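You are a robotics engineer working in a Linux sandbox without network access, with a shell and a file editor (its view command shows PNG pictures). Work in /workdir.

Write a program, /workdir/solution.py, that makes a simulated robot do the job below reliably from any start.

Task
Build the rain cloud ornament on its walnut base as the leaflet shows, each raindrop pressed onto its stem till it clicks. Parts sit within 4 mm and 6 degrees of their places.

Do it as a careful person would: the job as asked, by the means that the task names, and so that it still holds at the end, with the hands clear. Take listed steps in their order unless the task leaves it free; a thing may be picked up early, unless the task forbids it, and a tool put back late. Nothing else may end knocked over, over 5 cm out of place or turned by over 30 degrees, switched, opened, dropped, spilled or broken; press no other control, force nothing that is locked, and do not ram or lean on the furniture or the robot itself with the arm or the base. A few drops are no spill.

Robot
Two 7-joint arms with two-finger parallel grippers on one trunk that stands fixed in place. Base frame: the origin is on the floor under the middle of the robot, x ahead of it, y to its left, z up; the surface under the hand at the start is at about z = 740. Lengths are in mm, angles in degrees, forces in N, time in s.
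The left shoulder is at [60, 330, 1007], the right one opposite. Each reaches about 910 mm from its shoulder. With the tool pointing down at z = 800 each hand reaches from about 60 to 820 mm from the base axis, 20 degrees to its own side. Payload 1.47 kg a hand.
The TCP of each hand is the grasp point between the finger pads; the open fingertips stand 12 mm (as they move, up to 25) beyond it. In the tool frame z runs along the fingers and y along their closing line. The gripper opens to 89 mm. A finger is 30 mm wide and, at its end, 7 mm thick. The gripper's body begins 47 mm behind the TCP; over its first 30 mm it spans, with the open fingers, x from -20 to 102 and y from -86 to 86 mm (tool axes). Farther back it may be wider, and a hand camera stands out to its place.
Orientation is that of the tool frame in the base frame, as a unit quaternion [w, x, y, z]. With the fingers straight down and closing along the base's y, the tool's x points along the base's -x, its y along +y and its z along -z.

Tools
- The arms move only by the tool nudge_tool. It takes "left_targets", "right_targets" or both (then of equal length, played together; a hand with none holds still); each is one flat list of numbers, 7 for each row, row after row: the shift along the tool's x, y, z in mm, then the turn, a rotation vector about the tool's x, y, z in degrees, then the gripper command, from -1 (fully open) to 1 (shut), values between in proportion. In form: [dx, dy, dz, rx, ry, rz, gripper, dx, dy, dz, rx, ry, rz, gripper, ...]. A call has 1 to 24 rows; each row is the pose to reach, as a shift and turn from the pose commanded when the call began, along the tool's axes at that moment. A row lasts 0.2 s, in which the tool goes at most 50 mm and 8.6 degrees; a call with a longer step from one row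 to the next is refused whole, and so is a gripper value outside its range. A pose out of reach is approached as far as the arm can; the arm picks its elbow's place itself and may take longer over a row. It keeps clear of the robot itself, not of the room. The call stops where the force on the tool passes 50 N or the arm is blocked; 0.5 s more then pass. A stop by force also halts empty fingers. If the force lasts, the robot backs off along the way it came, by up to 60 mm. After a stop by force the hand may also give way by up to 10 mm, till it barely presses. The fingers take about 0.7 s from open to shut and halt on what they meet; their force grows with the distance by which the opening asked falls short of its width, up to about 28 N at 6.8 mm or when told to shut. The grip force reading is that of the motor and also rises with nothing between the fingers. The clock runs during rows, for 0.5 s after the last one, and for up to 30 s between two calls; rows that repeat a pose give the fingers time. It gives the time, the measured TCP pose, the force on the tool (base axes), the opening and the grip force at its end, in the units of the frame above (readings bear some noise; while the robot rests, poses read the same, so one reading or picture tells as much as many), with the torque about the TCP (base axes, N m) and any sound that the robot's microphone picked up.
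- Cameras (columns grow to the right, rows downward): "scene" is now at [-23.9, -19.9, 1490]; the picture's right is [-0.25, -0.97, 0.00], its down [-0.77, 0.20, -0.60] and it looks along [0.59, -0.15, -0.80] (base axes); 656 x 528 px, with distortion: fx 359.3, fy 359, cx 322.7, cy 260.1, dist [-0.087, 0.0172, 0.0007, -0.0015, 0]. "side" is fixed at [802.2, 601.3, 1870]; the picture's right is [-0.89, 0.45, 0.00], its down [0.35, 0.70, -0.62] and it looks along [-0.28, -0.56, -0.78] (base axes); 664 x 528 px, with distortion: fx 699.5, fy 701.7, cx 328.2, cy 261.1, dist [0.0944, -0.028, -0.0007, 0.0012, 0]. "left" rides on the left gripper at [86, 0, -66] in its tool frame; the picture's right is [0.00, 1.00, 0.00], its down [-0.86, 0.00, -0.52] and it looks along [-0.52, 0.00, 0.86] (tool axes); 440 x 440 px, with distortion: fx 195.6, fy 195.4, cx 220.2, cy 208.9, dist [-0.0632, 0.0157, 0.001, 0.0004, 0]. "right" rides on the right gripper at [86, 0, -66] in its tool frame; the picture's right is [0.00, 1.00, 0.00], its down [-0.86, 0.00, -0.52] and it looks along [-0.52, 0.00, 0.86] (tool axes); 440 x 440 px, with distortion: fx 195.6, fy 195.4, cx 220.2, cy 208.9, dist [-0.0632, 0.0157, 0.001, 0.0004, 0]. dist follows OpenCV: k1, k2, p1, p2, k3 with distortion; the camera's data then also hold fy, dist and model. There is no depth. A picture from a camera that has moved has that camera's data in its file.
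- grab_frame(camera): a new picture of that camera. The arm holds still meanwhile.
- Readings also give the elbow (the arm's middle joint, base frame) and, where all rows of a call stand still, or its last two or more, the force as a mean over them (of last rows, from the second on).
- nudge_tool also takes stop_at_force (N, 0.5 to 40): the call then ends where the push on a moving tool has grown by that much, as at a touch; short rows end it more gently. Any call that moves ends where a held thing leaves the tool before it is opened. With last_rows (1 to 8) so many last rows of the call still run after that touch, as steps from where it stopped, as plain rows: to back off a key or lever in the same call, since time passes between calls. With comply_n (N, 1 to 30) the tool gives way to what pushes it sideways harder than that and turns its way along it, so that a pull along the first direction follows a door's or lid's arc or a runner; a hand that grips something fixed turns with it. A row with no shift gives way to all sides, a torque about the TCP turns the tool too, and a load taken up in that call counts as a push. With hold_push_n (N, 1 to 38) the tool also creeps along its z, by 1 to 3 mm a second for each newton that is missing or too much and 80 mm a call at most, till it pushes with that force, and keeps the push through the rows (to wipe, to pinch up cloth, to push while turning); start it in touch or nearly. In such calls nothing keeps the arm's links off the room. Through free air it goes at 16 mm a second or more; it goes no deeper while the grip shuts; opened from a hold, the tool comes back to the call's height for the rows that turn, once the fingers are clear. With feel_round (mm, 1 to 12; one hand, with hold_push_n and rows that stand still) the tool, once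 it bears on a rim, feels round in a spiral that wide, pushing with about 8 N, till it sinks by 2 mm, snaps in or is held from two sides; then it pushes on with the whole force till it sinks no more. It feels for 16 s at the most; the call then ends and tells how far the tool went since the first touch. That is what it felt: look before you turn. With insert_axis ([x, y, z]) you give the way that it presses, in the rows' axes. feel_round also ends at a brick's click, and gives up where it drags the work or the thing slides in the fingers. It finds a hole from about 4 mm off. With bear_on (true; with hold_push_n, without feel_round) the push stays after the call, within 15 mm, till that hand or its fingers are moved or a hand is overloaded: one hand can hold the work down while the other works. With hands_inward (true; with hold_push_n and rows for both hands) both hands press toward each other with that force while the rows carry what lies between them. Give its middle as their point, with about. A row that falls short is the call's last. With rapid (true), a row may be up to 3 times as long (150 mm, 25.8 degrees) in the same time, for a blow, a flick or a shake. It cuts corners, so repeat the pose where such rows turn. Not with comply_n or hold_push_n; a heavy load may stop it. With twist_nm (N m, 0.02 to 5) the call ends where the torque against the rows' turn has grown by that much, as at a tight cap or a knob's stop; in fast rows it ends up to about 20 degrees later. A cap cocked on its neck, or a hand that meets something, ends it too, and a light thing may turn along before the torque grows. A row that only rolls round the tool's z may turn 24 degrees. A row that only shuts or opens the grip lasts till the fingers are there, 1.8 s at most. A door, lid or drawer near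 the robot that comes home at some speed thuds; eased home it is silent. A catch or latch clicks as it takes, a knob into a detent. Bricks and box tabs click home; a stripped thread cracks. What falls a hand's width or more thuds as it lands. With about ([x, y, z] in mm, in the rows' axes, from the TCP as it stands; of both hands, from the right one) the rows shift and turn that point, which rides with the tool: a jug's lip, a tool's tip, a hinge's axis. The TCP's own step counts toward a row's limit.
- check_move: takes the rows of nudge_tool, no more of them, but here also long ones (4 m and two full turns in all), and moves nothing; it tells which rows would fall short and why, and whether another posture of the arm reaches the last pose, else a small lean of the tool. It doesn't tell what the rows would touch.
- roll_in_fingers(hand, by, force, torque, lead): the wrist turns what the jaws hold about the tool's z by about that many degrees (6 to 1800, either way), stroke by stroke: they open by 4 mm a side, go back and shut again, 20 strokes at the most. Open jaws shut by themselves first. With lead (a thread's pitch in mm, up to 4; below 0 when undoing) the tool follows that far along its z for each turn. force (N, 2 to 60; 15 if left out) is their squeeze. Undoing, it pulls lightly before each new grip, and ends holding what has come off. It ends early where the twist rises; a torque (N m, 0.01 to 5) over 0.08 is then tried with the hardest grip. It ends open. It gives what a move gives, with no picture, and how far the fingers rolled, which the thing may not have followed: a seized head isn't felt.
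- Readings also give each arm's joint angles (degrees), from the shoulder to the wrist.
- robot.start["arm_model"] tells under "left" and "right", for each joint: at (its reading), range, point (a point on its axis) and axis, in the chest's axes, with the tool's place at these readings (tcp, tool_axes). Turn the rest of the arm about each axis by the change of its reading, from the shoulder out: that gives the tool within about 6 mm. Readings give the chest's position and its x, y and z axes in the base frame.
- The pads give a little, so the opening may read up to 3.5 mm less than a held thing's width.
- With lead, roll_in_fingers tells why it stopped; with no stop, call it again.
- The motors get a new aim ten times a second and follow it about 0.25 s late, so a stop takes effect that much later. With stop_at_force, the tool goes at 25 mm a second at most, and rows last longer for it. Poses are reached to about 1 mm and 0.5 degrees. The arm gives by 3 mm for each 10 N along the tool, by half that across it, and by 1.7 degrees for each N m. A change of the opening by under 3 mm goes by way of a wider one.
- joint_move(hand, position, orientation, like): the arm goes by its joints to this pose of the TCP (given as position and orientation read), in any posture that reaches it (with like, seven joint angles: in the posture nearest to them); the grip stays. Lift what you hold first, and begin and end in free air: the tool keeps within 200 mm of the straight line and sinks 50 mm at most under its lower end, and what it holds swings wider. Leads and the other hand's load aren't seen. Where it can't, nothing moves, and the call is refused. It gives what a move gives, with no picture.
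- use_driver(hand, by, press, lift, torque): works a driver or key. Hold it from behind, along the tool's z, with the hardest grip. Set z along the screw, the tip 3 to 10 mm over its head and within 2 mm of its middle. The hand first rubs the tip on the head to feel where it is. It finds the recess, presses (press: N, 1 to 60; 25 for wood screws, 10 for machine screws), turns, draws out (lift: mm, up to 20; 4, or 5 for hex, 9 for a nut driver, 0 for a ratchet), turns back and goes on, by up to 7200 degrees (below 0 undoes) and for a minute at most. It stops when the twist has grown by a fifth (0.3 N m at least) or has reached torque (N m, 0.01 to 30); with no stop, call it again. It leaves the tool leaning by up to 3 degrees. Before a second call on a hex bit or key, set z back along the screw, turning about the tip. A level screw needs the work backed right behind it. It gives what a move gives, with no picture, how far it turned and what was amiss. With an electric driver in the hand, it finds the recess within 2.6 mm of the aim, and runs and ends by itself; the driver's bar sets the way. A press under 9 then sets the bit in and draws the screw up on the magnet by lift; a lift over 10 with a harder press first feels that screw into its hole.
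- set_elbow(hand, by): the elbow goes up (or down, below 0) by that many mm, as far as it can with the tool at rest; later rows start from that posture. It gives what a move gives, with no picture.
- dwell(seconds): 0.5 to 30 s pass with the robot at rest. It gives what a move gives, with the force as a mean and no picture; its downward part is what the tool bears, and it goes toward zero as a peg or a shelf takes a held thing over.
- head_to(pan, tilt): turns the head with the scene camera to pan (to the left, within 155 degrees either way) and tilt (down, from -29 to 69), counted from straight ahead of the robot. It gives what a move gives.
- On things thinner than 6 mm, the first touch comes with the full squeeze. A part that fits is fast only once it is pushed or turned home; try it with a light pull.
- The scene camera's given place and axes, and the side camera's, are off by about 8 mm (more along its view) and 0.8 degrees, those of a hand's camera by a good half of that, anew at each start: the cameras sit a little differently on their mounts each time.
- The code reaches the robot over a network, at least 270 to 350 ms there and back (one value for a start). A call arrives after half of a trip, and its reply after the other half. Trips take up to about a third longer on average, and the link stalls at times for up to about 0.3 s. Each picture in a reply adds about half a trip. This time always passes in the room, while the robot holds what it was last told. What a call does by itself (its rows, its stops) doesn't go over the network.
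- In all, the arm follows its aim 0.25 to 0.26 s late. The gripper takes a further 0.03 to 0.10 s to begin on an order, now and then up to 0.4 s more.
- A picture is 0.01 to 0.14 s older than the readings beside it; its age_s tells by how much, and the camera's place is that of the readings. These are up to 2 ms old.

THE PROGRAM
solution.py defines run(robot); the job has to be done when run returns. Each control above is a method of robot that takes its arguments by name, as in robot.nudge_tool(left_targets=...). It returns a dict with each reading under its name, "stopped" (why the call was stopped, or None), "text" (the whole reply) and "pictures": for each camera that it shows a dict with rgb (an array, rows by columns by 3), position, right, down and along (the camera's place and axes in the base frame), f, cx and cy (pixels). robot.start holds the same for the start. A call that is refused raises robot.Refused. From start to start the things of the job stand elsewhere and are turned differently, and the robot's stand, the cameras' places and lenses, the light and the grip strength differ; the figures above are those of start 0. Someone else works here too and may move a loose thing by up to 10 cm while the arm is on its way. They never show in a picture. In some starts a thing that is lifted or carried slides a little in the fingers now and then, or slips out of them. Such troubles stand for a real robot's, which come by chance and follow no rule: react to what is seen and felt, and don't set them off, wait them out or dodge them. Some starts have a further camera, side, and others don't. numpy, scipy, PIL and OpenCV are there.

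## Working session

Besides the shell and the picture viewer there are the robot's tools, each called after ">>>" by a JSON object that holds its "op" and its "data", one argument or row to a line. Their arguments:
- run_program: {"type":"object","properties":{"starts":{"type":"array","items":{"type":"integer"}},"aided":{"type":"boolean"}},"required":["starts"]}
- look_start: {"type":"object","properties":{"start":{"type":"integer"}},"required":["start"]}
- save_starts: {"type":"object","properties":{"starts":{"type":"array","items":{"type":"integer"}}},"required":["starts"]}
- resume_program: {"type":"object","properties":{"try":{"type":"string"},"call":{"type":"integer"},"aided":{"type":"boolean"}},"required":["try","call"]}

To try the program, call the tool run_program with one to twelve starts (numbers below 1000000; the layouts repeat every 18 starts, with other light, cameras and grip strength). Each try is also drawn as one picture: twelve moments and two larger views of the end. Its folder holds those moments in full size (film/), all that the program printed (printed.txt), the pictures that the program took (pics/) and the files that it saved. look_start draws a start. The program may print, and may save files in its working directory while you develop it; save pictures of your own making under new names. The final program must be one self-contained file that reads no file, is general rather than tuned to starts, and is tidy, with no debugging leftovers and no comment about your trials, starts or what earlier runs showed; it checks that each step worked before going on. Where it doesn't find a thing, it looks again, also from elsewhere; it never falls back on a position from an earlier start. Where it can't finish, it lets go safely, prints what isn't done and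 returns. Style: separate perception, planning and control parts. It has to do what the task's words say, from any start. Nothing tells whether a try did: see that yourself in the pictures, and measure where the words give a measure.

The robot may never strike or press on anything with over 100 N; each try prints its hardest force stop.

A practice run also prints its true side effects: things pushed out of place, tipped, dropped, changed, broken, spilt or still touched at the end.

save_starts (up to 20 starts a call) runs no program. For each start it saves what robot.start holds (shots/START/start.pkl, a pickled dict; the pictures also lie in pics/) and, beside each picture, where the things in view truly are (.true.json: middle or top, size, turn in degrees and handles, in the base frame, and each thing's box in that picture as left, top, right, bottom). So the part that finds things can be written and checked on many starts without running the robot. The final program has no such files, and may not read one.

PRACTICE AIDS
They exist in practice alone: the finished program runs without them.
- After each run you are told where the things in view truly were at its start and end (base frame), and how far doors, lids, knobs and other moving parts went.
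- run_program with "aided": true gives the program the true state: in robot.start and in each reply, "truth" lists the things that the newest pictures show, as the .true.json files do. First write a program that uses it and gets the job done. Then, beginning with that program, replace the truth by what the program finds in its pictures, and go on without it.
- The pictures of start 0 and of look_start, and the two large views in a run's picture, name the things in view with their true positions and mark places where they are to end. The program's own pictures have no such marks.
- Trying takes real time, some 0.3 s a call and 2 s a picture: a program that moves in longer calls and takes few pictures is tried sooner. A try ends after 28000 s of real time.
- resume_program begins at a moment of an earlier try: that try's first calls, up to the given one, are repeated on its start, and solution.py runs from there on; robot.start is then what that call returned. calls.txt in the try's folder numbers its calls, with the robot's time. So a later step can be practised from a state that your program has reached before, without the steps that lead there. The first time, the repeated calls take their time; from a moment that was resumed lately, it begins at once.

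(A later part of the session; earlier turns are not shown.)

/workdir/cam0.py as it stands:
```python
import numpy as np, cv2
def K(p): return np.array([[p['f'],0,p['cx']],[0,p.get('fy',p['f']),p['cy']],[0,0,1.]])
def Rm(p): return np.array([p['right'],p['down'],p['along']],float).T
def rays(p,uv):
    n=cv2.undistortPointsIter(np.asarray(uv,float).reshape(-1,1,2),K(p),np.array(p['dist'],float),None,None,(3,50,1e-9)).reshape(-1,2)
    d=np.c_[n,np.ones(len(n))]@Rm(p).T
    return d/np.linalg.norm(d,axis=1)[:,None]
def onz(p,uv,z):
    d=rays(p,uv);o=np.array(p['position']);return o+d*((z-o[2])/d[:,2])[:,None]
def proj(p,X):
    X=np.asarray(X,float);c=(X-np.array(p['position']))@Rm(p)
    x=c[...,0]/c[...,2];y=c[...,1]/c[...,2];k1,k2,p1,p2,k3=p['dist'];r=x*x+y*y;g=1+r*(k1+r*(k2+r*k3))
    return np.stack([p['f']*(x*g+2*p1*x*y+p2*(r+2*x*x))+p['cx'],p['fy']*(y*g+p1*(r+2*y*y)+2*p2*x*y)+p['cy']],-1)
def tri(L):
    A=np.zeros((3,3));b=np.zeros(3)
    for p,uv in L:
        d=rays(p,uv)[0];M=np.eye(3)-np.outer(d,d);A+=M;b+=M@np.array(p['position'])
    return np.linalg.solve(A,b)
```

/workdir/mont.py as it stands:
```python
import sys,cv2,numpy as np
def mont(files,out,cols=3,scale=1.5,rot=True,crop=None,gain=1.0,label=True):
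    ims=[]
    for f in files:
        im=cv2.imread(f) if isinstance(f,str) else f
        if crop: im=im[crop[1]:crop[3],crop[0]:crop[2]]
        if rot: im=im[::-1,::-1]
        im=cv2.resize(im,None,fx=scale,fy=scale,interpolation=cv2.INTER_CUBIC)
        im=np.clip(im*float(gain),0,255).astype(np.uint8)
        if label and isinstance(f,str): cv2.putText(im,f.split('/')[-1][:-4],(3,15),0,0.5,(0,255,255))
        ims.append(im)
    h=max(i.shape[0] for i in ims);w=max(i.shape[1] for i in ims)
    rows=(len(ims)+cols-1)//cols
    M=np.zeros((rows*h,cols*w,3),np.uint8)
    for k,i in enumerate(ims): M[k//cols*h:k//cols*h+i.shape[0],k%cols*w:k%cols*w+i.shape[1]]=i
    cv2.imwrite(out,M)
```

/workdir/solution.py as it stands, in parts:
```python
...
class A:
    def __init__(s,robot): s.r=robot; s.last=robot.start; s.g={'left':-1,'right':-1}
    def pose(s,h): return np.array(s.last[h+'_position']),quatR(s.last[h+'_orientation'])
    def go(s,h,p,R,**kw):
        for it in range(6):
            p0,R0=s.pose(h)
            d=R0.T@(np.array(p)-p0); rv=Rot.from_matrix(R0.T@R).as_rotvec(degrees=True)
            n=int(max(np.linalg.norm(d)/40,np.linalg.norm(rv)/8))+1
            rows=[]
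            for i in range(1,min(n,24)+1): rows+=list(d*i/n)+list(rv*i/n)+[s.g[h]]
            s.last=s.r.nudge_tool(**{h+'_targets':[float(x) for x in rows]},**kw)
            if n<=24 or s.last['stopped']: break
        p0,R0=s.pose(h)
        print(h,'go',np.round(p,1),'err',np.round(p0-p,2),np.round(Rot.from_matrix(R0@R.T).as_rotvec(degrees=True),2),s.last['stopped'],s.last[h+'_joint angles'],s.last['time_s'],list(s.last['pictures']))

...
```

View /workdir/pics/a.png

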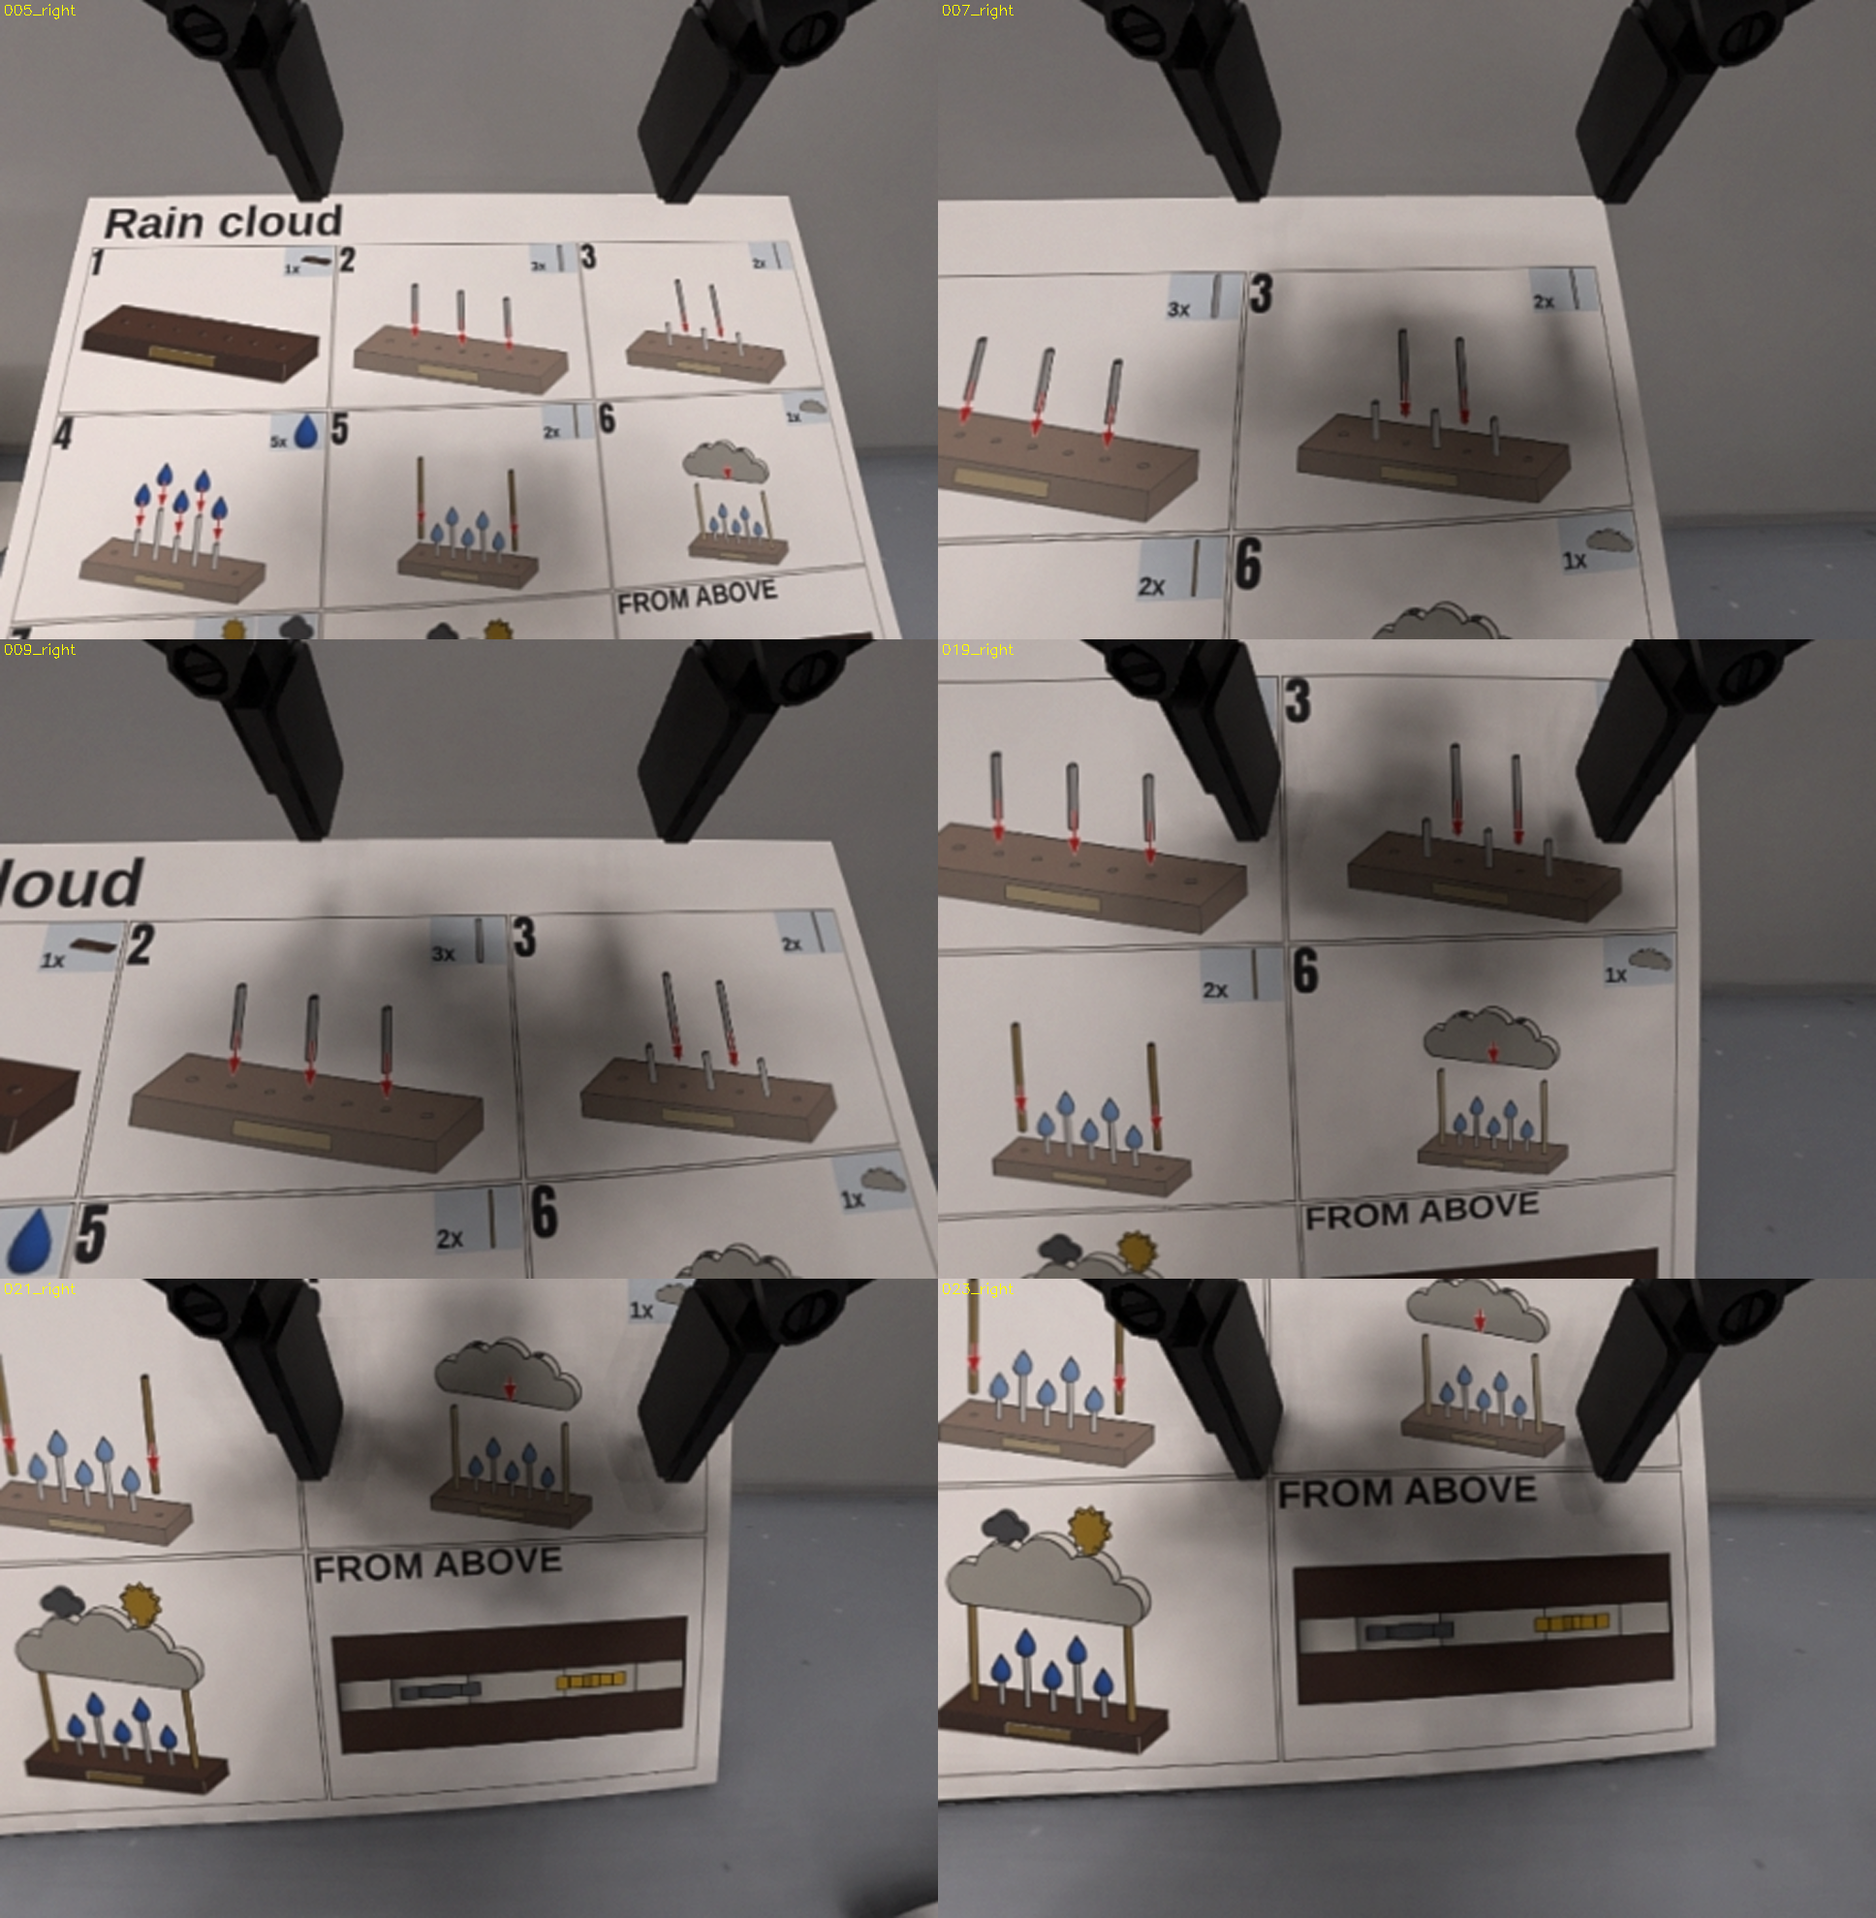

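```bash
cd /workdir
cat > ex_head.py <<'E'
import numpy as np, pickle, time
from scipy.spatial.transform import Rotation as Rot
def quatR(q): return Rot.from_quat([q[1],q[2],q[3],q[0]]).as_matrix()
def Rz(a): return Rot.from_euler('z',a,degrees=True).as_matrix()
def Ry(a): return Rot.from_euler('y',a,degrees=True).as_matrix()
def tool(yaw,tilt=0): return Rz(yaw)@Ry(-tilt)@np.diag([1.,-1,-1])
class Kin:
    def __init__(s,m,chest):
        s.at=np.array(m['at']);s.rng=np.array(m['range']);s.pt=np.array(m['point'])+chest
        s.ax=np.array(m['axis']);s.ax/=np.linalg.norm(s.ax,axis=1)[:,None];s.tcp=np.array(m['tcp'])+chest;s.R=np.array(m['tool_axes']).T
    def fk(s,q):
        R=np.eye(3);t=np.zeros(3);P=[];A=[]
        Rs=Rot.from_rotvec(s.ax*np.radians(q-s.at)[:,None]).as_matrix()
        for i in range(7):
            P.append(R@s.pt[i]+t);A.append(R@s.ax[i]);t=t+R@(s.pt[i]-Rs[i]@s.pt[i]);R=R@Rs[i]
        return R@s.tcp+t,R@s.R,np.array(P),np.array(A)
    def ik(s,p,R):
        best=None
        for j7 in (0,-110,110):
            q=np.array([0,0,0,90,0,90,j7],float)
            for it in range(80):
                p0,R0,P,A=s.fk(q)
                e=np.r_[(p-p0)/300,Rot.from_matrix(R@R0.T).as_rotvec(),-0.03*np.radians(q[2])]
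                J=np.r_[np.cross(A,p0-P).T/300,A.T,[[0,0,0.03,0,0,0,0]]]
                d=np.degrees(np.linalg.solve(J.T@J+1e-3*np.eye(7),J.T@e));d*=min(1,20/np.abs(d).max())
                q=np.clip(q+d,s.rng[:,0]+2,s.rng[:,1]-2)
            c=np.linalg.norm(e)
            if best is None or c<best[0]-1e-4: best=(c,q)
        return best[1]
class A:
    def __init__(s,robot):
        s.r=robot; s.last=robot.start; s.g={'left':-1,'right':-1}; s.shots=[]
        if 'arm_model' in robot.start: s.kin={h:Kin(robot.start['arm_model'][h],np.array(robot.start['chest position'])) for h in s.g}
        s.cmd={h:s.pose(h) for h in s.g}
    def pose(s,h): return np.array(s.last[h+'_position']),quatR(s.last[h+'_orientation'])
    def rep(s,h,tag):
        p0,R0=s.pose(h);p,R=s.cmd[h];L=s.last
        extra={k:v for k,v in L.items() if not k.startswith(('left_','right_','chest','head','time','text','pictures','truth','stopped')) and 'joints allow' not in k}
        print(h[0],tag,np.round(p,1),'err',np.round(p0-p,2),np.round(Rot.from_matrix(R0@R.T).as_rotvec(degrees=True),2),'F',L[h+'_contact_force'],'w',L[h+'_gripper_width'],L[h+'_grip_force'],np.round(L[h+'_joint angles']).astype(int),L['time_s'],L['stopped'] or '',extra or '')
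    def jm(s,h,p,R):
        p=np.array(p,float);q=s.kin[h].ik(p,R);x,y,z,w=Rot.from_matrix(R).as_quat()
        try: s.last=s.r.joint_move(hand=h,position=p.tolist(),orientation=[w,x,y,z],like=q.tolist())
        except s.r.Refused as e: print('REFUSED',e,q);return
        s.cmd[h]=(p,R);s.rep(h,'jm '+str(q.round()))
    def go(s,h,p=None,R=None,g=None,v=40,hold=1,**kw):
        if g is not None: s.g[h]=g
        p=s.cmd[h][0] if p is None else np.array(p,float); R=s.cmd[h][1] if R is None else R
        for it in range(6):
            p0,R0=s.cmd[h]
            d=R0.T@(p-p0); rv=Rot.from_matrix(R0.T@R).as_rotvec(degrees=True)
            n=int(max(np.linalg.norm(d)/v,np.linalg.norm(rv)/8))+1
            rows=[]
            for i in range(1,min(n+hold,24)+1): f=min(i/n,1); rows+=list(d*f)+list(rv*f)+[s.g[h]]
            s.last=s.r.nudge_tool(**{h+'_targets':[float(x) for x in rows]},**kw)
            s.cmd[h]=(p0+R0@d*f,R0@Rot.from_rotvec(rv*f,degrees=True).as_matrix())
            if n<=24 or s.last['stopped']: break
        s.rep(h,'go')
        if s.last['stopped'] or 'hold_push_n' in kw or np.linalg.norm(s.pose(h)[0]-s.cmd[h][0])>8: s.cmd[h]=s.pose(h)
    def shot(s,c,tag=''):
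        r=s.r.grab_frame(camera=c);p=dict(r['pictures'][c]);p['tag']=tag;p['cam']=c;p['truth']=r.get('truth')
        p['read']={k:v for k,v in s.last.items() if k not in('pictures','text','truth')};p['cmd']=dict(s.cmd)
        s.shots.append(p);return r
    def save(s): pickle.dump(s.shots,open('shots.pkl','wb'))
    def look(s,h,X,yaw,tilt,dist,off=8,tag=''):
        R=tool(yaw,tilt);a=np.radians(31.2-off);d=R@np.array([-np.sin(a),0,np.cos(a)])
        s.go(h,np.array(X)-d*dist-R@np.array([86,0,-66]),R,hold=2);return s.shot(h,tag)
E
cat ex_head.py - > solution.py <<'E'
def run(robot):
    a=A(robot)
    a.jm('left',[350,500,1100],tool(30))
    a.jm('right',[350,-500,1100],tool(-30))
    print(a.shot('scene').keys())
    B=[581,-189,766]
    a.go('right',[500,-250,1050],tool(0))
    for yaw,tilt,d in ((0,0,260),(0,25,170),(-45,0,170),(-90,0,170),(-140,0,170),(-45,30,170),(45,30,170),(90,25,200),(140,0,200),(170,0,150)):
        a.look('right',B,yaw,tilt,d,tag='base')
        a.last=robot.dwell(seconds=1);a.rep('right','dwell')
    a.go('right',[500,-250,1000],tool(90))
    a.look('right',[598,50,780],30,30,270,tag='rack')
    a.go('right',[480,-50,1000],tool(120))
    a.look('right',[598,50,780],195,-25,190,tag='rack')
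    a.look('right',[424,-130,755],170,-10,135,tag='drop')
    a.look('right',[424,-130,755],90,20,135,tag='drop')
    a.go('right',[500,-350,1000],tool(0))
    a.look('right',[700,-431,830],0,25,180,tag='cloud')
    a.look('right',[540,-455,800],0,25,180,tag='toppers')
    a.go('right',[500,-450,1000],tool(-90))
    a.look('right',[721,-431,790],-165,-25,230,tag='cloud')
    a.go('right',[430,-480,950],tool(-170,-25))
    a.look('right',[540,-455,790],-175,-45,150,tag='toppers')
    a.look('right',[540,-500,790],-175,-30,150,tag='toppers')
    a.save()
E
```

```text
(no output)
```

>>> {"op": "run_program", "data": {
  "starts": [2],
  "aided": true
}}

```text
start 2: the program ran to its end; ended at 107 s after 57 calls; force stops 0; side effects: none; picture: runs/003_start2/film.png
truly, at the start (base frame, mm): walnut base middle [581.0, -189.0, 753.0], turned -92.0 degrees; brass post middle [642.0, 110.0, 832.0], turned -90.0 degrees; brass post middle [642.0, -10.0, 832.0], turned -90.0 degrees; short stem middle [598.0, 90.0, 775.0], turned -90.0 degrees; long stem middle [642.0, 70.0, 795.0], turned -90.0 degrees; short stem middle [598.0, 50.0, 775.0], turned -90.0 degrees; long stem middle [642.0, 30.0, 795.0], turned -90.0 degrees; short stem middle [598.0, 10.0, 775.0], turned -90.0 degrees; white cloud middle [721.0, -431.0, 793.0], turned -95.0 degrees; small gray cloud middle [540.0, -410.0, 779.0], turned -90.0 degrees; sun middle [540.0, -500.0, 790.0], turned -90.0 degrees; raindrop middle [680.0, -74.0, 758.0], turned 48.0 degrees; raindrop middle [525.0, 88.0, 758.0], turned -23.0 degrees; raindrop middle [363.0, -98.0, 758.0], turned -77.0 degrees; raindrop middle [424.0, -130.0, 758.0], turned -19.0 degrees; raindrop middle [397.0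, -320.0, 758.0], turned 35.0 degrees
truly, at the end (base frame, mm): walnut base middle [581.0, -189.0, 753.0], turned -92.0 degrees; brass post middle [642.0, 110.0, 832.0], turned -90.0 degrees; brass post middle [642.0, -10.0, 832.0], turned -90.0 degrees; short stem middle [598.0, 90.0, 775.0], turned -90.0 degrees; long stem middle [642.0, 70.0, 795.0], turned -90.0 degrees; short stem middle [598.0, 50.0, 775.0], turned -90.0 degrees; long stem middle [642.0, 30.0, 795.0], turned -90.0 degrees; short stem middle [598.0, 10.0, 775.0], turned -90.0 degrees; white cloud middle [721.0, -431.0, 793.0], turned -95.0 degrees; small gray cloud middle [540.0, -410.0, 779.0], turned -90.0 degrees; sun middle [540.0, -500.0, 790.0], turned -90.0 degrees; raindrop middle [680.0, -74.0, 758.0], turned 48.0 degrees; raindrop middle [525.0, 88.0, 758.0], turned -23.0 degrees; raindrop middle [363.0, -98.0, 758.0], turned -77.0 degrees; raindrop middle [424.0, -130.0, 758.0], turned -19.0 degrees; raindrop middle [397.0, -320.0, 758.0], turned 35.0 degrees
  0.27] [ 0.    0.   -0.13] F [0.2, -0.2, 0.8] w 88.6 0.0 [-46  51  79 103 -53  74 -92] 55.7  
r dwell [ 586.5 -193.6  883.8] err [-0.12  0.34  0.27] [ 0.    0.   -0.24] F [-0.2, 1.1, -0.1] w 88.6 0.1 [-46  51  79 103 -53  74 -92] 58.1  
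r go [ 607.5 -193.7  837.9] err [ 0.4   0.07 -0.47] [-0.11  0.01  0.02] F [-0.2, 0.0, 1.0] w 88.6 0.0 [ -42   60   76   99  -61   74 -121] 60.1  
r dwell [ 607.5 -193.7  837.9] err [ 0.4   0.07 -0.37] [-0.11  0.01  0.02] F [-1.2, -0.4, -0.2] w 88.6 0.0 [ -42   60   76   99  -61   74 -121] 62.5  
r go [ 500. -250. 1000.] err [-0.1  0.7 -0.3] [-0.16  0.    0.  ] F [-0.3, -0.1, 0.3] w 88.6 0.2 [-79  35 106 115 -34  78 -52] 65.7  
r go [534.4  13.3 947.9] err [-0.19  1.32 -0.54] [0.11 0.03 0.03] F [-0.1, -0.7, -0.6] w 88.6 0.0 [-22  14  59 122 -36  24  33] 68.8  
r go [ 480.  -50. 1000.] err [-0.2  0.   0.2] [ 0.2  -0.11 -0.  ] F [0.4, -0.5, 0.0] w 88.6 0.0 [-38  32  89 103 -33  78 -62] 72.7  
r go [563.4  40.7 883.2] err [ 0.09  0.27 -0.17] [-0.21  0.04  0.26] F [0.2, 0.4, -0.5] w 88.6 0.0 [ -18   48   71  106  -76   54 -111] 76.0  
r go [ 445.9 -133.9  817.9] err [0.1  0.76 0.  ] [-0.06 -0.02  0.09] F [0.1, -1.2, 0.9] w 88.6 0.1 [-54  40  85 137 -66  52 -94] 79.0  
r go [ 424.  -180.7  798.4] err [-0.2   0.1   0.04] [ 0.12 -0.21 -0.2 ] F [-0.1, 0.5, 0.0] w 88.6 0.0 [-75  43  82 147 -46  32 -46] 83.0  
r go [ 500. -350. 1000.] err [0.1 0.  0.4] [-0.11 -0.   -0.  ] F [-0.3, -1.5, -0.6] w 88.6 0.0 [-108   19  114  118  -19   71   13] 86.9  
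r go [ 644.3 -431.   913.7] err [-0.3   0.8  -0.15] [-0.02  0.29  0.11] F [0.1, -0.7, -0.1] w 88.6 0.1 [-67  25  59 118 -33  28  12] 89.2  
r go [ 484.3 -455.   883.7] err [ 0.   -0.2  -0.55] [-0.22  0.04 -0.05] F [0.0, -0.6, 1.0] w 88.6 0.1 [-134   22  110  150  -34   17    5] 91.9  
r go [ 500. -450. 1000.] err [-0.2  0.6  0.6] [-0.08 -0.08  0.16] F [-1.4, -0.8, -0.5] w 88.6 0.0 [-144    6  131  116   -5   68   79] 95.9  
r go [ 657.6 -448.   919.8] err [-0.41  0.28 -0.83] [ 0.07 -0.04  0.08] F [-0.7, 0.3, -0.7] w 88.6 0.0 [-151  -23  133  110   48   40  118] 99.2  
r go [ 430. -480.  950.] err [-0.2  0.7 -0.3] [-0.14 -0.07  0.2 ] F [-0.6, 0.0, -0.5] w 88.6 0.0 [-166   33  138  152  -12   34  152] 101.9  
r go [ 508.3 -457.8  859.8] err [-0.83  0.67  0.35] [0.   0.03 0.09] F [-0.2, 0.5, 0.3] w 88.6 0.1 [-106   27   83  159    3  -20  138] 104.0  
r go [ 527.4 -501.1  865.7] err [0.08 0.3  0.2 ] [ 0.22 -0.04 -0.08] F [0.1, -0.3, -0.3] w 88.6 0.2 [-101   15   77  144    7    7  141] 106.3
```

```bash
cd /workdir; head -22 runs/003_start2/printed.txt | cut -c1-220; ls runs/003_start2; python3 -c "
from mont import *;import pickle
S=pickle.load(open('runs/003_start2/shots.pkl','rb'))
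print(len(S))
mont([S[i]['rgb'][...,::-1] for i in (2,4,7,10,11,12,13,15,16,17,18,19)],'pics/a.png',4,1.1,crop=(0,0,440,360),gain=1.3)"
```

```text
l jm [-30. -27.  -0. 121.  -0.  86.  -0.] [ 350.  500. 1100.] err [0.3 0.  0.1] [ 0.    0.   -0.09] F [0.1, -0.4, -0.3] w 88.8 0.0 [-30 -27   0 121   0  86   0] 3.7  
r jm [-30. -27.  -0. 121.   0.  86.  -0.] [ 350. -500. 1100.] err [ 0.2 -0.7 -0.2] [-0.03 -0.11  0.09] F [-0.5, -0.7, 0.5] w 88.6 0.1 [-30 -27   0 121   0  86   0] 7.5  
dict_keys(['stopped', 'text', 'taken', 'truth', 'pictures'])
r go [ 500. -250. 1050.] err [-1.2 -0.8 -1.1] [0.   0.11 0.11] F [0.3, 0.3, -0.7] w 88.6 0.1 [-12  -7  21 110   3  76   8] 11.4  
r go [ 597.4 -189.   939. ] err [-0.12  0.6  -0.78] [-0.11  0.11  0.11] F [0.5, -0.1, -0.5] w 88.6 0.1 [-6 19 24 99 -8 64 20] 14.2  
r dwell [ 597.4 -189.   939. ] err [-0.02  0.6  -0.78] [-0.11  0.11  0.11] F [0.2, -1.2, 0.7] w 88.6 0.2 [-6 19 24 99 -8 64 20] 16.6  
r go [ 525.6 -189.   839.8] err [ 0.19  0.1  -0.25] [ 0.14 -0.18 -0.09] F [0.7, 0.1, -0.1] w 88.6 0.1 [ -1   6  15 142 -44  10  56] 18.6  
r dwell [ 525.6 -189.   839.8] err [ 0.39  0.1  -0.05] [ 0.14 -0.18 -0.09] F [0.1, -0.7, 0.0] w 88.6 0.2 [ -1   6  15 142 -44  10  56] 21.0  
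r go [ 567.5 -175.5  856.3] err [-0.24  0.24 -0.15] [-0.   -0.   -0.03] F [-0.9, 1.3, -0.6] w 88.6 0.1 [  0  20  18 112  -8  50  68] 23.7  
r dwell [ 567.5 -175.5  856.3] err [-0.34  0.14 -0.45] [-0.   -0.   -0.03] F [0.1, -0.9, 0.4] w 88.6 0.1 [  0  20  18 112  -8  50  68] 26.1  
r go [ 581.  -170.   856.3] err [ 0.2  -0.13  0.15] [ 0.16  0.   -0.08] F [0.5, 0.0, -0.4] w 88.6 0.0 [  7  22  11 108  -5  51 111] 28.6  
r dwell [ 581.  -170.   856.3] err [ 0.   -0.13  0.15] [0.16 0.   0.  ] F [-0.1, 0.7, -0.6] w 88.6 0.0 [  7  22  11 108  -5  51 110] 30.9  
r go [ 595.6 -176.8  856.3] err [0.22 0.27 0.15] [ 0.22  0.08 -0.01] F [-0.2, 0.3, -0.7] w 88.6 0.0 [ 12  24   4 105  -2  52 157] 33.6  
r dwell [ 595.6 -176.8  856.3] err [0.12 0.27 0.15] [ 0.22  0.08 -0.01] F [0.1, 0.1, 0.0] w 88.6 0.0 [ 12  24   4 105  -2  52 157] 36.0  
r go [ 537.4 -145.4  834.6] err [-0.74  0.54 -0.25] [ 0.16 -0.15  0.16] F [-0.2, -0.8, -1.2] w 88.6 0.0 [ 23  16   7 124 -49  43 112] 39.9  
r dwell [ 537.4 -145.4  834.6] err [-0.74  0.54 -0.25] [ 0.07 -0.15 -0.01] F [0.2, 0.7, -0.5] w 88.6 0.0 [ 23  16   7 124 -49  43 113] 42.2  
r go [ 537.4 -232.6  834.6] err [-0.34  0.26  0.15] [-0.08  0.09  0.17] F [-0.3, -0.7, -0.5] w 88.6 0.0 [-72  33  71 142 -44  10 -12] 45.9  
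r dwell [ 537.4 -232.6  834.6] err [-0.44  0.26  0.05] [-0.07  0.12  0.02] F [0.5, -0.4, -0.3] w 88.6 0.0 [-72  33  71 142 -44  10 -12] 48.2  
r go [ 581.  -245.3  869.7] err [-0.2   0.33  0.26] [-0.01 -0.18  0.04] F [-0.3, 0.0, 0.6] w 88.6 0.1 [-66  57  80 113 -38  56 -62] 50.7  
r dwell [ 581.  -245.3  869.7] err [-0.4   0.33  0.26] [-0.01 -0.18  0.04] F [0.2, 0.0, -0.4] w 88.6 0.0 [-66  57  80 113 -38  56 -62] 53.0  
r go [ 586.5 -193.6  883.8] err [-0.12  0.34  0.27] [ 0.    0.   -0.13] F [0.2, -0.2, 0.8] w 88.6 0.0 [-46  51  79 103 -53  74 -92] 55.7  
r dwell [ 586.5 -193.6  883.8] err [-0.12  0.34  0.27] [ 0.    0.   -0.24] F [-0.2, 1.1, -0.1] w 88.6 0.1 [-46  51  79 103 -53  74 -92] 58.1  
calls.txt
film
film.png
pics
printed.txt
shots.pkl
solution.py
20
```

View /workdir/pics/a.png

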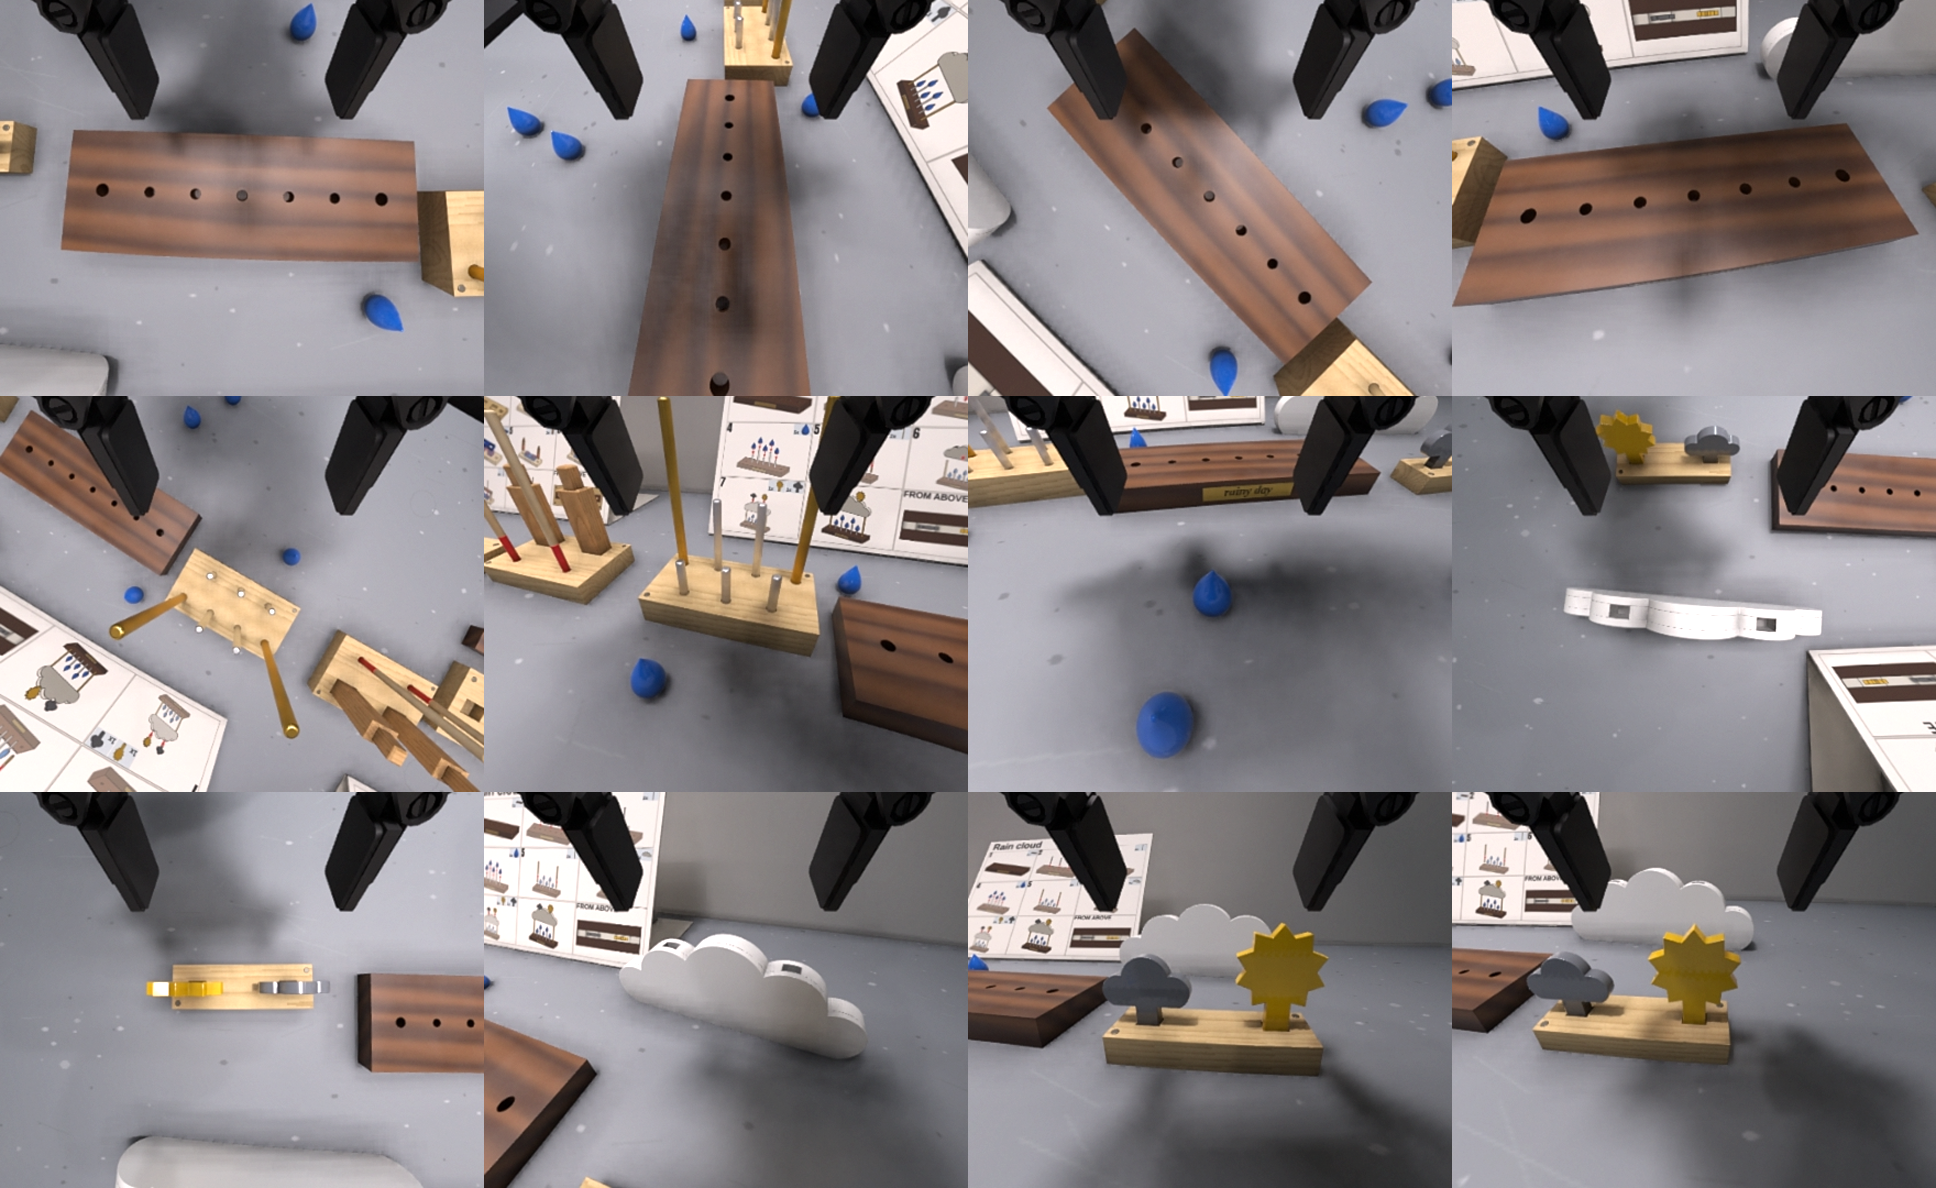

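```bash
cd /workdir; cat > ba0.py <<'E'
import pickle,numpy as np,cv2,sys
from cam0 import *
from scipy.spatial.transform import Rotation as Rot
from scipy.optimize import least_squares
def quatR(q): return Rot.from_quat([q[1],q[2],q[3],q[0]]).as_matrix()
def corr(p,x):
    q=dict(p);R=Rm(p);u,_,v=np.linalg.svd(R);R=u@v;q['position']=p['position']+R@x[:3];R=R@Rot.from_rotvec(x[3:6],degrees=True).as_matrix()
    q['right'],q['down'],q['along']=R.T
    if len(x)>6: q['f']=p['f']+x[6];q['fy']=p['fy']+x[7];q['cx']=p['cx']+x[8];q['cy']=p['cy']+x[9];q['dist']=p['dist']+np.array([x[10],x[11],0,0,0])*0.01
    return q
def matches(S):
    sift=cv2.SIFT_create(contrastThreshold=0.012,enable_precise_upscale=True);F=[]
    med=np.max([cv2.cvtColor(p['rgb'],cv2.COLOR_RGB2GRAY) for p in S],0)
    mask=np.full((440,440),255,np.uint8);mask[335:]=0
    cv2.fillPoly(mask,[np.array([(120,235),(160,240),(140,350),(0,400),(0,330),(70,290)]),np.array([(320,235),(280,240),(300,350),(440,400),(440,330),(370,290)])],0)
    for p in S:
        k,d=sift.detectAndCompute(cv2.cvtColor(p['rgb'],cv2.COLOR_RGB2GRAY),mask)
        i=[j for j,a in enumerate(k) if a.size<6];F.append((np.array([k[j].pt for j in i]),d[i]))
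    M=[]
    for i in range(len(S)):
        for j in range(i):
            m=[a for a,b in cv2.BFMatcher().knnMatch(F[i][1],F[j][1],2) if a.distance<0.75*b.distance]
            if len(m)>3: M.append((i,j,F[i][0][[a.queryIdx for a in m]],F[j][0][[a.trainIdx for a in m]]))
    return M
def res(C,M,full=False):
    out=[]
    for i,j,a,b in M:
        da=rays(C[i],a);db=rays(C[j],b);t=C[j]['position']-C[i]['position']
        out.append(195*np.cross(da,db)@t/np.sqrt((np.cross(t,da)**2).sum(1)+(np.cross(t,db)**2).sum(1)))
    return out if full else np.concatenate(out)
if __name__=='__main__':
    S=[p for p in pickle.load(open(sys.argv[1],'rb')) if p['cam']=='right']
    for p in S[:4]:
        R=quatR(p['read']['right_orientation']);print(R.T@(p['position']-p['read']['right_position']),(R.T@Rm(p)).round(4).T.ravel())
    M=matches(S);x=np.zeros(6)
    for th in (10,2,1):
        r=res([corr(p,x) for p in S],M,True)
        M2=[(i,j,a[abs(e)<th],b[abs(e)<th]) for (i,j,a,b),e in zip(M,r) if (abs(e)<th).sum()>3]
        o=least_squares(lambda x:res([corr(p,x) for p in S],M2),x,loss='cauchy',f_scale=th/5);x=o.x
        print(len(o.fun),x.round(2),np.median(abs(o.fun)))
    o=least_squares(lambda x:res([corr(p,x) for p in S],M2),np.r_[x,np.zeros(6)],loss='cauchy',f_scale=.2)
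    print(o.x.round(2),np.median(abs(o.fun)))
    o=least_squares(lambda y:np.r_[res([corr(p,np.r_[y[:6]+y[12+6*k:18+6*k],y[6:12]]) for k,p in enumerate(S)],M2),y[12:]*np.tile([.1,.1,.1,.5,.5,.5],len(S))],np.r_[o.x,np.zeros(6*len(S))],loss='soft_l1',f_scale=.2,max_nfev=12)
    print(o.x[:12].round(2),np.median(abs(o.fun)));print(o.x[12:].reshape(-1,6).round(2))
E
time python3 ba0.py runs/003_start2/shots.pkl
```

```text
[ 86.86592      0.60703888 -66.67295888] [ 2.000e-04  1.000e+00  1.700e-03 -8.559e-01  1.000e-03 -5.171e-01
 -5.171e-01 -1.300e-03  8.559e-01]
[ 86.83652007   0.49189863 -66.47042062] [ 5.000e-04  1.000e+00 -3.000e-04 -8.559e-01  3.000e-04 -5.172e-01
 -5.172e-01  6.000e-04  8.559e-01]
[ 86.9741932    0.09857576 -66.4       ] [ 1.500e-03  1.000e+00  1.200e-03 -8.556e-01  1.800e-03 -5.176e-01
 -5.176e-01 -2.000e-04  8.556e-01]
[ 86.71200461  -0.222694   -66.54538799] [ 9.000e-04  1.000e+00  4.000e-04 -8.561e-01  1.000e-03 -5.169e-01
 -5.169e-01  0.000e+00  8.561e-01]
871 [ 0.55 -1.02  3.8  -0.27  0.01  0.15] 0.24099037167045173
684 [ 1.1  -0.44  4.01 -0.12 -0.13  0.18] 0.14196357083864997
597 [ 1.18 -0.32  4.2  -0.08 -0.15  0.19] 0.11532957579094526
[ 1.29 -0.81  3.54  0.04 -0.16  0.16 -0.    0.04  0.04 -1.06 -0.07  0.05] 0.11274286824528883
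[ 1.65  0.28  4.58 -0.14  0.01  0.01  0.31  0.11  0.62  0.9   0.23 -0.02] 0.07545832278150677
[[ 0.75 -1.2  -0.73 -0.24 -0.25  0.05]
 [-0.54 -0.13  0.31  0.02 -0.08  0.  ]
 [-2.24 -0.59  0.   -0.1   0.42  0.19]
 [ 0.75  1.14  0.22  0.34 -0.22  0.03]
 [-0.44 -0.23  0.3  -0.01  0.08 -0.11]
 [-0.35  0.29 -0.04  0.18 -0.06 -0.06]
 [-0.59  0.45  0.87  0.24  0.05 -0.05]
 [-0.58 -0.05  0.6   0.05  0.05  0.04]
 [-0.74 -0.11  0.09 -0.05  0.07 -0.14]
 [-0.74 -1.29  0.49 -0.21  0.1  -0.05]
 [ 0.75  0.4  -0.67 -0.3  -0.16 -0.03]
 [ 0.36  1.   -0.3   0.27 -0.08  0.17]
 [ 0.01  0.3  -0.64 -0.06 -0.01 -0.08]
 [ 0.17 -0.08  0.69  0.07 -0.02  0.05]
 [ 0.59  0.03 -0.42 -0.02 -0.01 -0.05]
 [ 0.85  0.11 -1.8   0.13  0.16  0.  ]
 [ 0.66 -1.28 -0.29 -0.12 -0.06  0.13]
 [-0.46  0.74  0.05 -0.08  0.1  -0.11]
 [ 1.33  0.23  0.92 -0.05 -0.01  0.04]]
real	0m14.264s
user	0m15.610s
sys	0m0.229s
```

```bash
cd /workdir; python3 -c "
from ba0 import *
np.set_printoptions(suppress=True,linewidth=200,precision=2)
S=[p for p in pickle.load(open('runs/003_start2/shots.pkl','rb')) if p['cam']=='right']
Rc=Rot.from_matrix([quatR(p['read']['right_orientation']).T@Rm(p) for p in S]).mean().as_matrix();print(Rc*1000)
for p in S:
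    R=quatR(p['read']['right_orientation']);R2=Rm(p)@Rc.T;pc,Rcm=p['cmd']['right']
    print(R2.T@(p['position']-p['read']['right_position']),Rot.from_matrix(R2@R.T).as_rotvec(degrees=True),'cmd',R2.T@(p['position']-pc),Rot.from_matrix(R2@Rcm.T).as_rotvec(degrees=True),p['read']['chest position'],p['position'])
"
```

```text
[[   0.32 -856.02 -516.95]
 [1000.      0.22    0.27]
 [  -0.12 -516.95  856.02]]
[ 86.86   0.48 -66.69] [ 0.1   0.01 -0.01] cmd [ 86.73  -0.12 -65.91] [-0.01  0.12  0.11] [-0.1, 0.1, 1006.9] [ 684.3 -188.7 1004.7]
[ 86.82   0.52 -66.5 ] [-0.02  0.02  0.  ] cmd [ 86.88   0.42 -66.19] [ 0.12 -0.16 -0.08] [-0.1, 0.1, 1006.9] [ 576.1 -189.7  936.6]
[ 86.92   0.11 -66.47] [ 0.08 -0.02  0.07] cmd [ 86.58   0.11 -66.31] [ 0.08 -0.02  0.04] [-0.1, 0.1, 1006.9] [ 628.7 -236.9  922.5]
[ 86.72  -0.21 -66.54] [-0.   -0.03  0.03] cmd [ 86.85  -0.41 -66.69] [ 0.16 -0.03 -0.05] [-0.1, 0.1, 1006.9] [ 581.3 -257.   922.7]
[ 86.38  -0.52 -66.58] [ 0.06 -0.09  0.07] cmd [ 86.03  -0.45 -66.72] [ 0.27 -0.01  0.05] [-0.1, 0.1, 1006.9] [ 530.  -232.8  922.7]
[ 86.99   0.   -66.21] [ 0.05 -0.01 -0.09] cmd [ 86.08   0.15 -66.44] [ 0.21 -0.17  0.07] [-0.1, 0.1, 1006.9] [ 566.3 -175.1  935.2]
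[ 86.5    0.48 -66.54] [ 0.04 -0.   -0.12] cmd [ 86.53   0.06 -66.7 ] [-0.04  0.09  0.04] [-0.1, 0.1, 1006.9] [ 567.  -203.1  935.6]
[ 86.13   0.2  -66.44] [-0.    0.   -0.02] cmd [ 86.54   0.   -66.54] [-0.01 -0.17  0.02] [-0.1, 0.1, 1006.9] [ 580.7 -195.   966.6]
[ 85.99  -0.04 -66.34] [ 0.08 -0.02  0.01] cmd [ 86.3    0.14 -66.62] [ 0.08 -0.02 -0.13] [-0.1, 0.1, 1006.9] [ 520.6 -138.   950.5]
[ 85.7   -0.49 -66.51] [ 0.07 -0.01  0.02] cmd [ 85.32  -0.35 -66.04] [-0.05 -0.    0.04] [-0.1, 0.1, 1006.9] [ 523.4 -179.2  903.9]
[ 86.68   0.85 -66.07] [ 0.03 -0.02  0.06] cmd [ 86.83  -0.39 -65.35] [0.14 0.01 0.08] [-0.1, 0.1, 1006.9] [ 571.    34.7 1048. ]
[ 86.02  -0.34 -66.41] [ 0.13 -0.03  0.  ] cmd [ 85.96  -0.11 -66.2 ] [-0.09  0.01  0.26] [-0.1, 0.1, 1006.9] [461.3  12.8 906.9]
[ 85.66  -0.1  -66.38] [0.09 0.01 0.05] cmd [ 85.69   0.66 -66.39] [ 0.03 -0.01  0.13] [-0.1, 0.1, 1006.9] [ 351.5 -116.8  868.4]
[ 86.19   0.25 -66.61] [0.   0.01 0.12] cmd [ 86.3    0.05 -66.61] [ 0.13 -0.21 -0.08] [-0.1, 0.1, 1006.9] [ 423.8 -122.6  890.6]
[ 86.58   0.5  -66.25] [ 0.07 -0.03 -0.03] cmd [ 86.24  -0.3  -66.23] [0.04 0.26 0.08] [-0.1, 0.1, 1006.9] [ 694.9 -430.7 1010. ]
[ 87.11   0.2  -66.48] [ 0.14 -0.08  0.01] cmd [ 86.88   0.4  -65.98] [-0.09 -0.03 -0.04] [-0.1, 0.1, 1006.9] [ 535.1 -455.3  980.3]
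[ 86.08  -0.76 -66.62] [0.09 0.03 0.04] cmd [ 86.73  -0.38 -66.01] [ 0.16 -0.01  0.12] [-0.1, 0.1, 1006.9] [ 554.9 -476.2  942.9]
[ 85.8   -0.25 -65.97] [0.01 0.09 0.02] cmd [ 86.09   0.49 -66.76] [0.01 0.12 0.11] [-0.1, 0.1, 1006.9] [ 400.6 -466.9  846.4]
[ 86.12  -0.54 -66.06] [-0.04 -0.08 -0.01] cmd [ 85.92  -0.25 -66.18] [ 0.19 -0.11 -0.08] [-0.1, 0.1, 1006.9] [ 420.3 -510.6  879.8]
```

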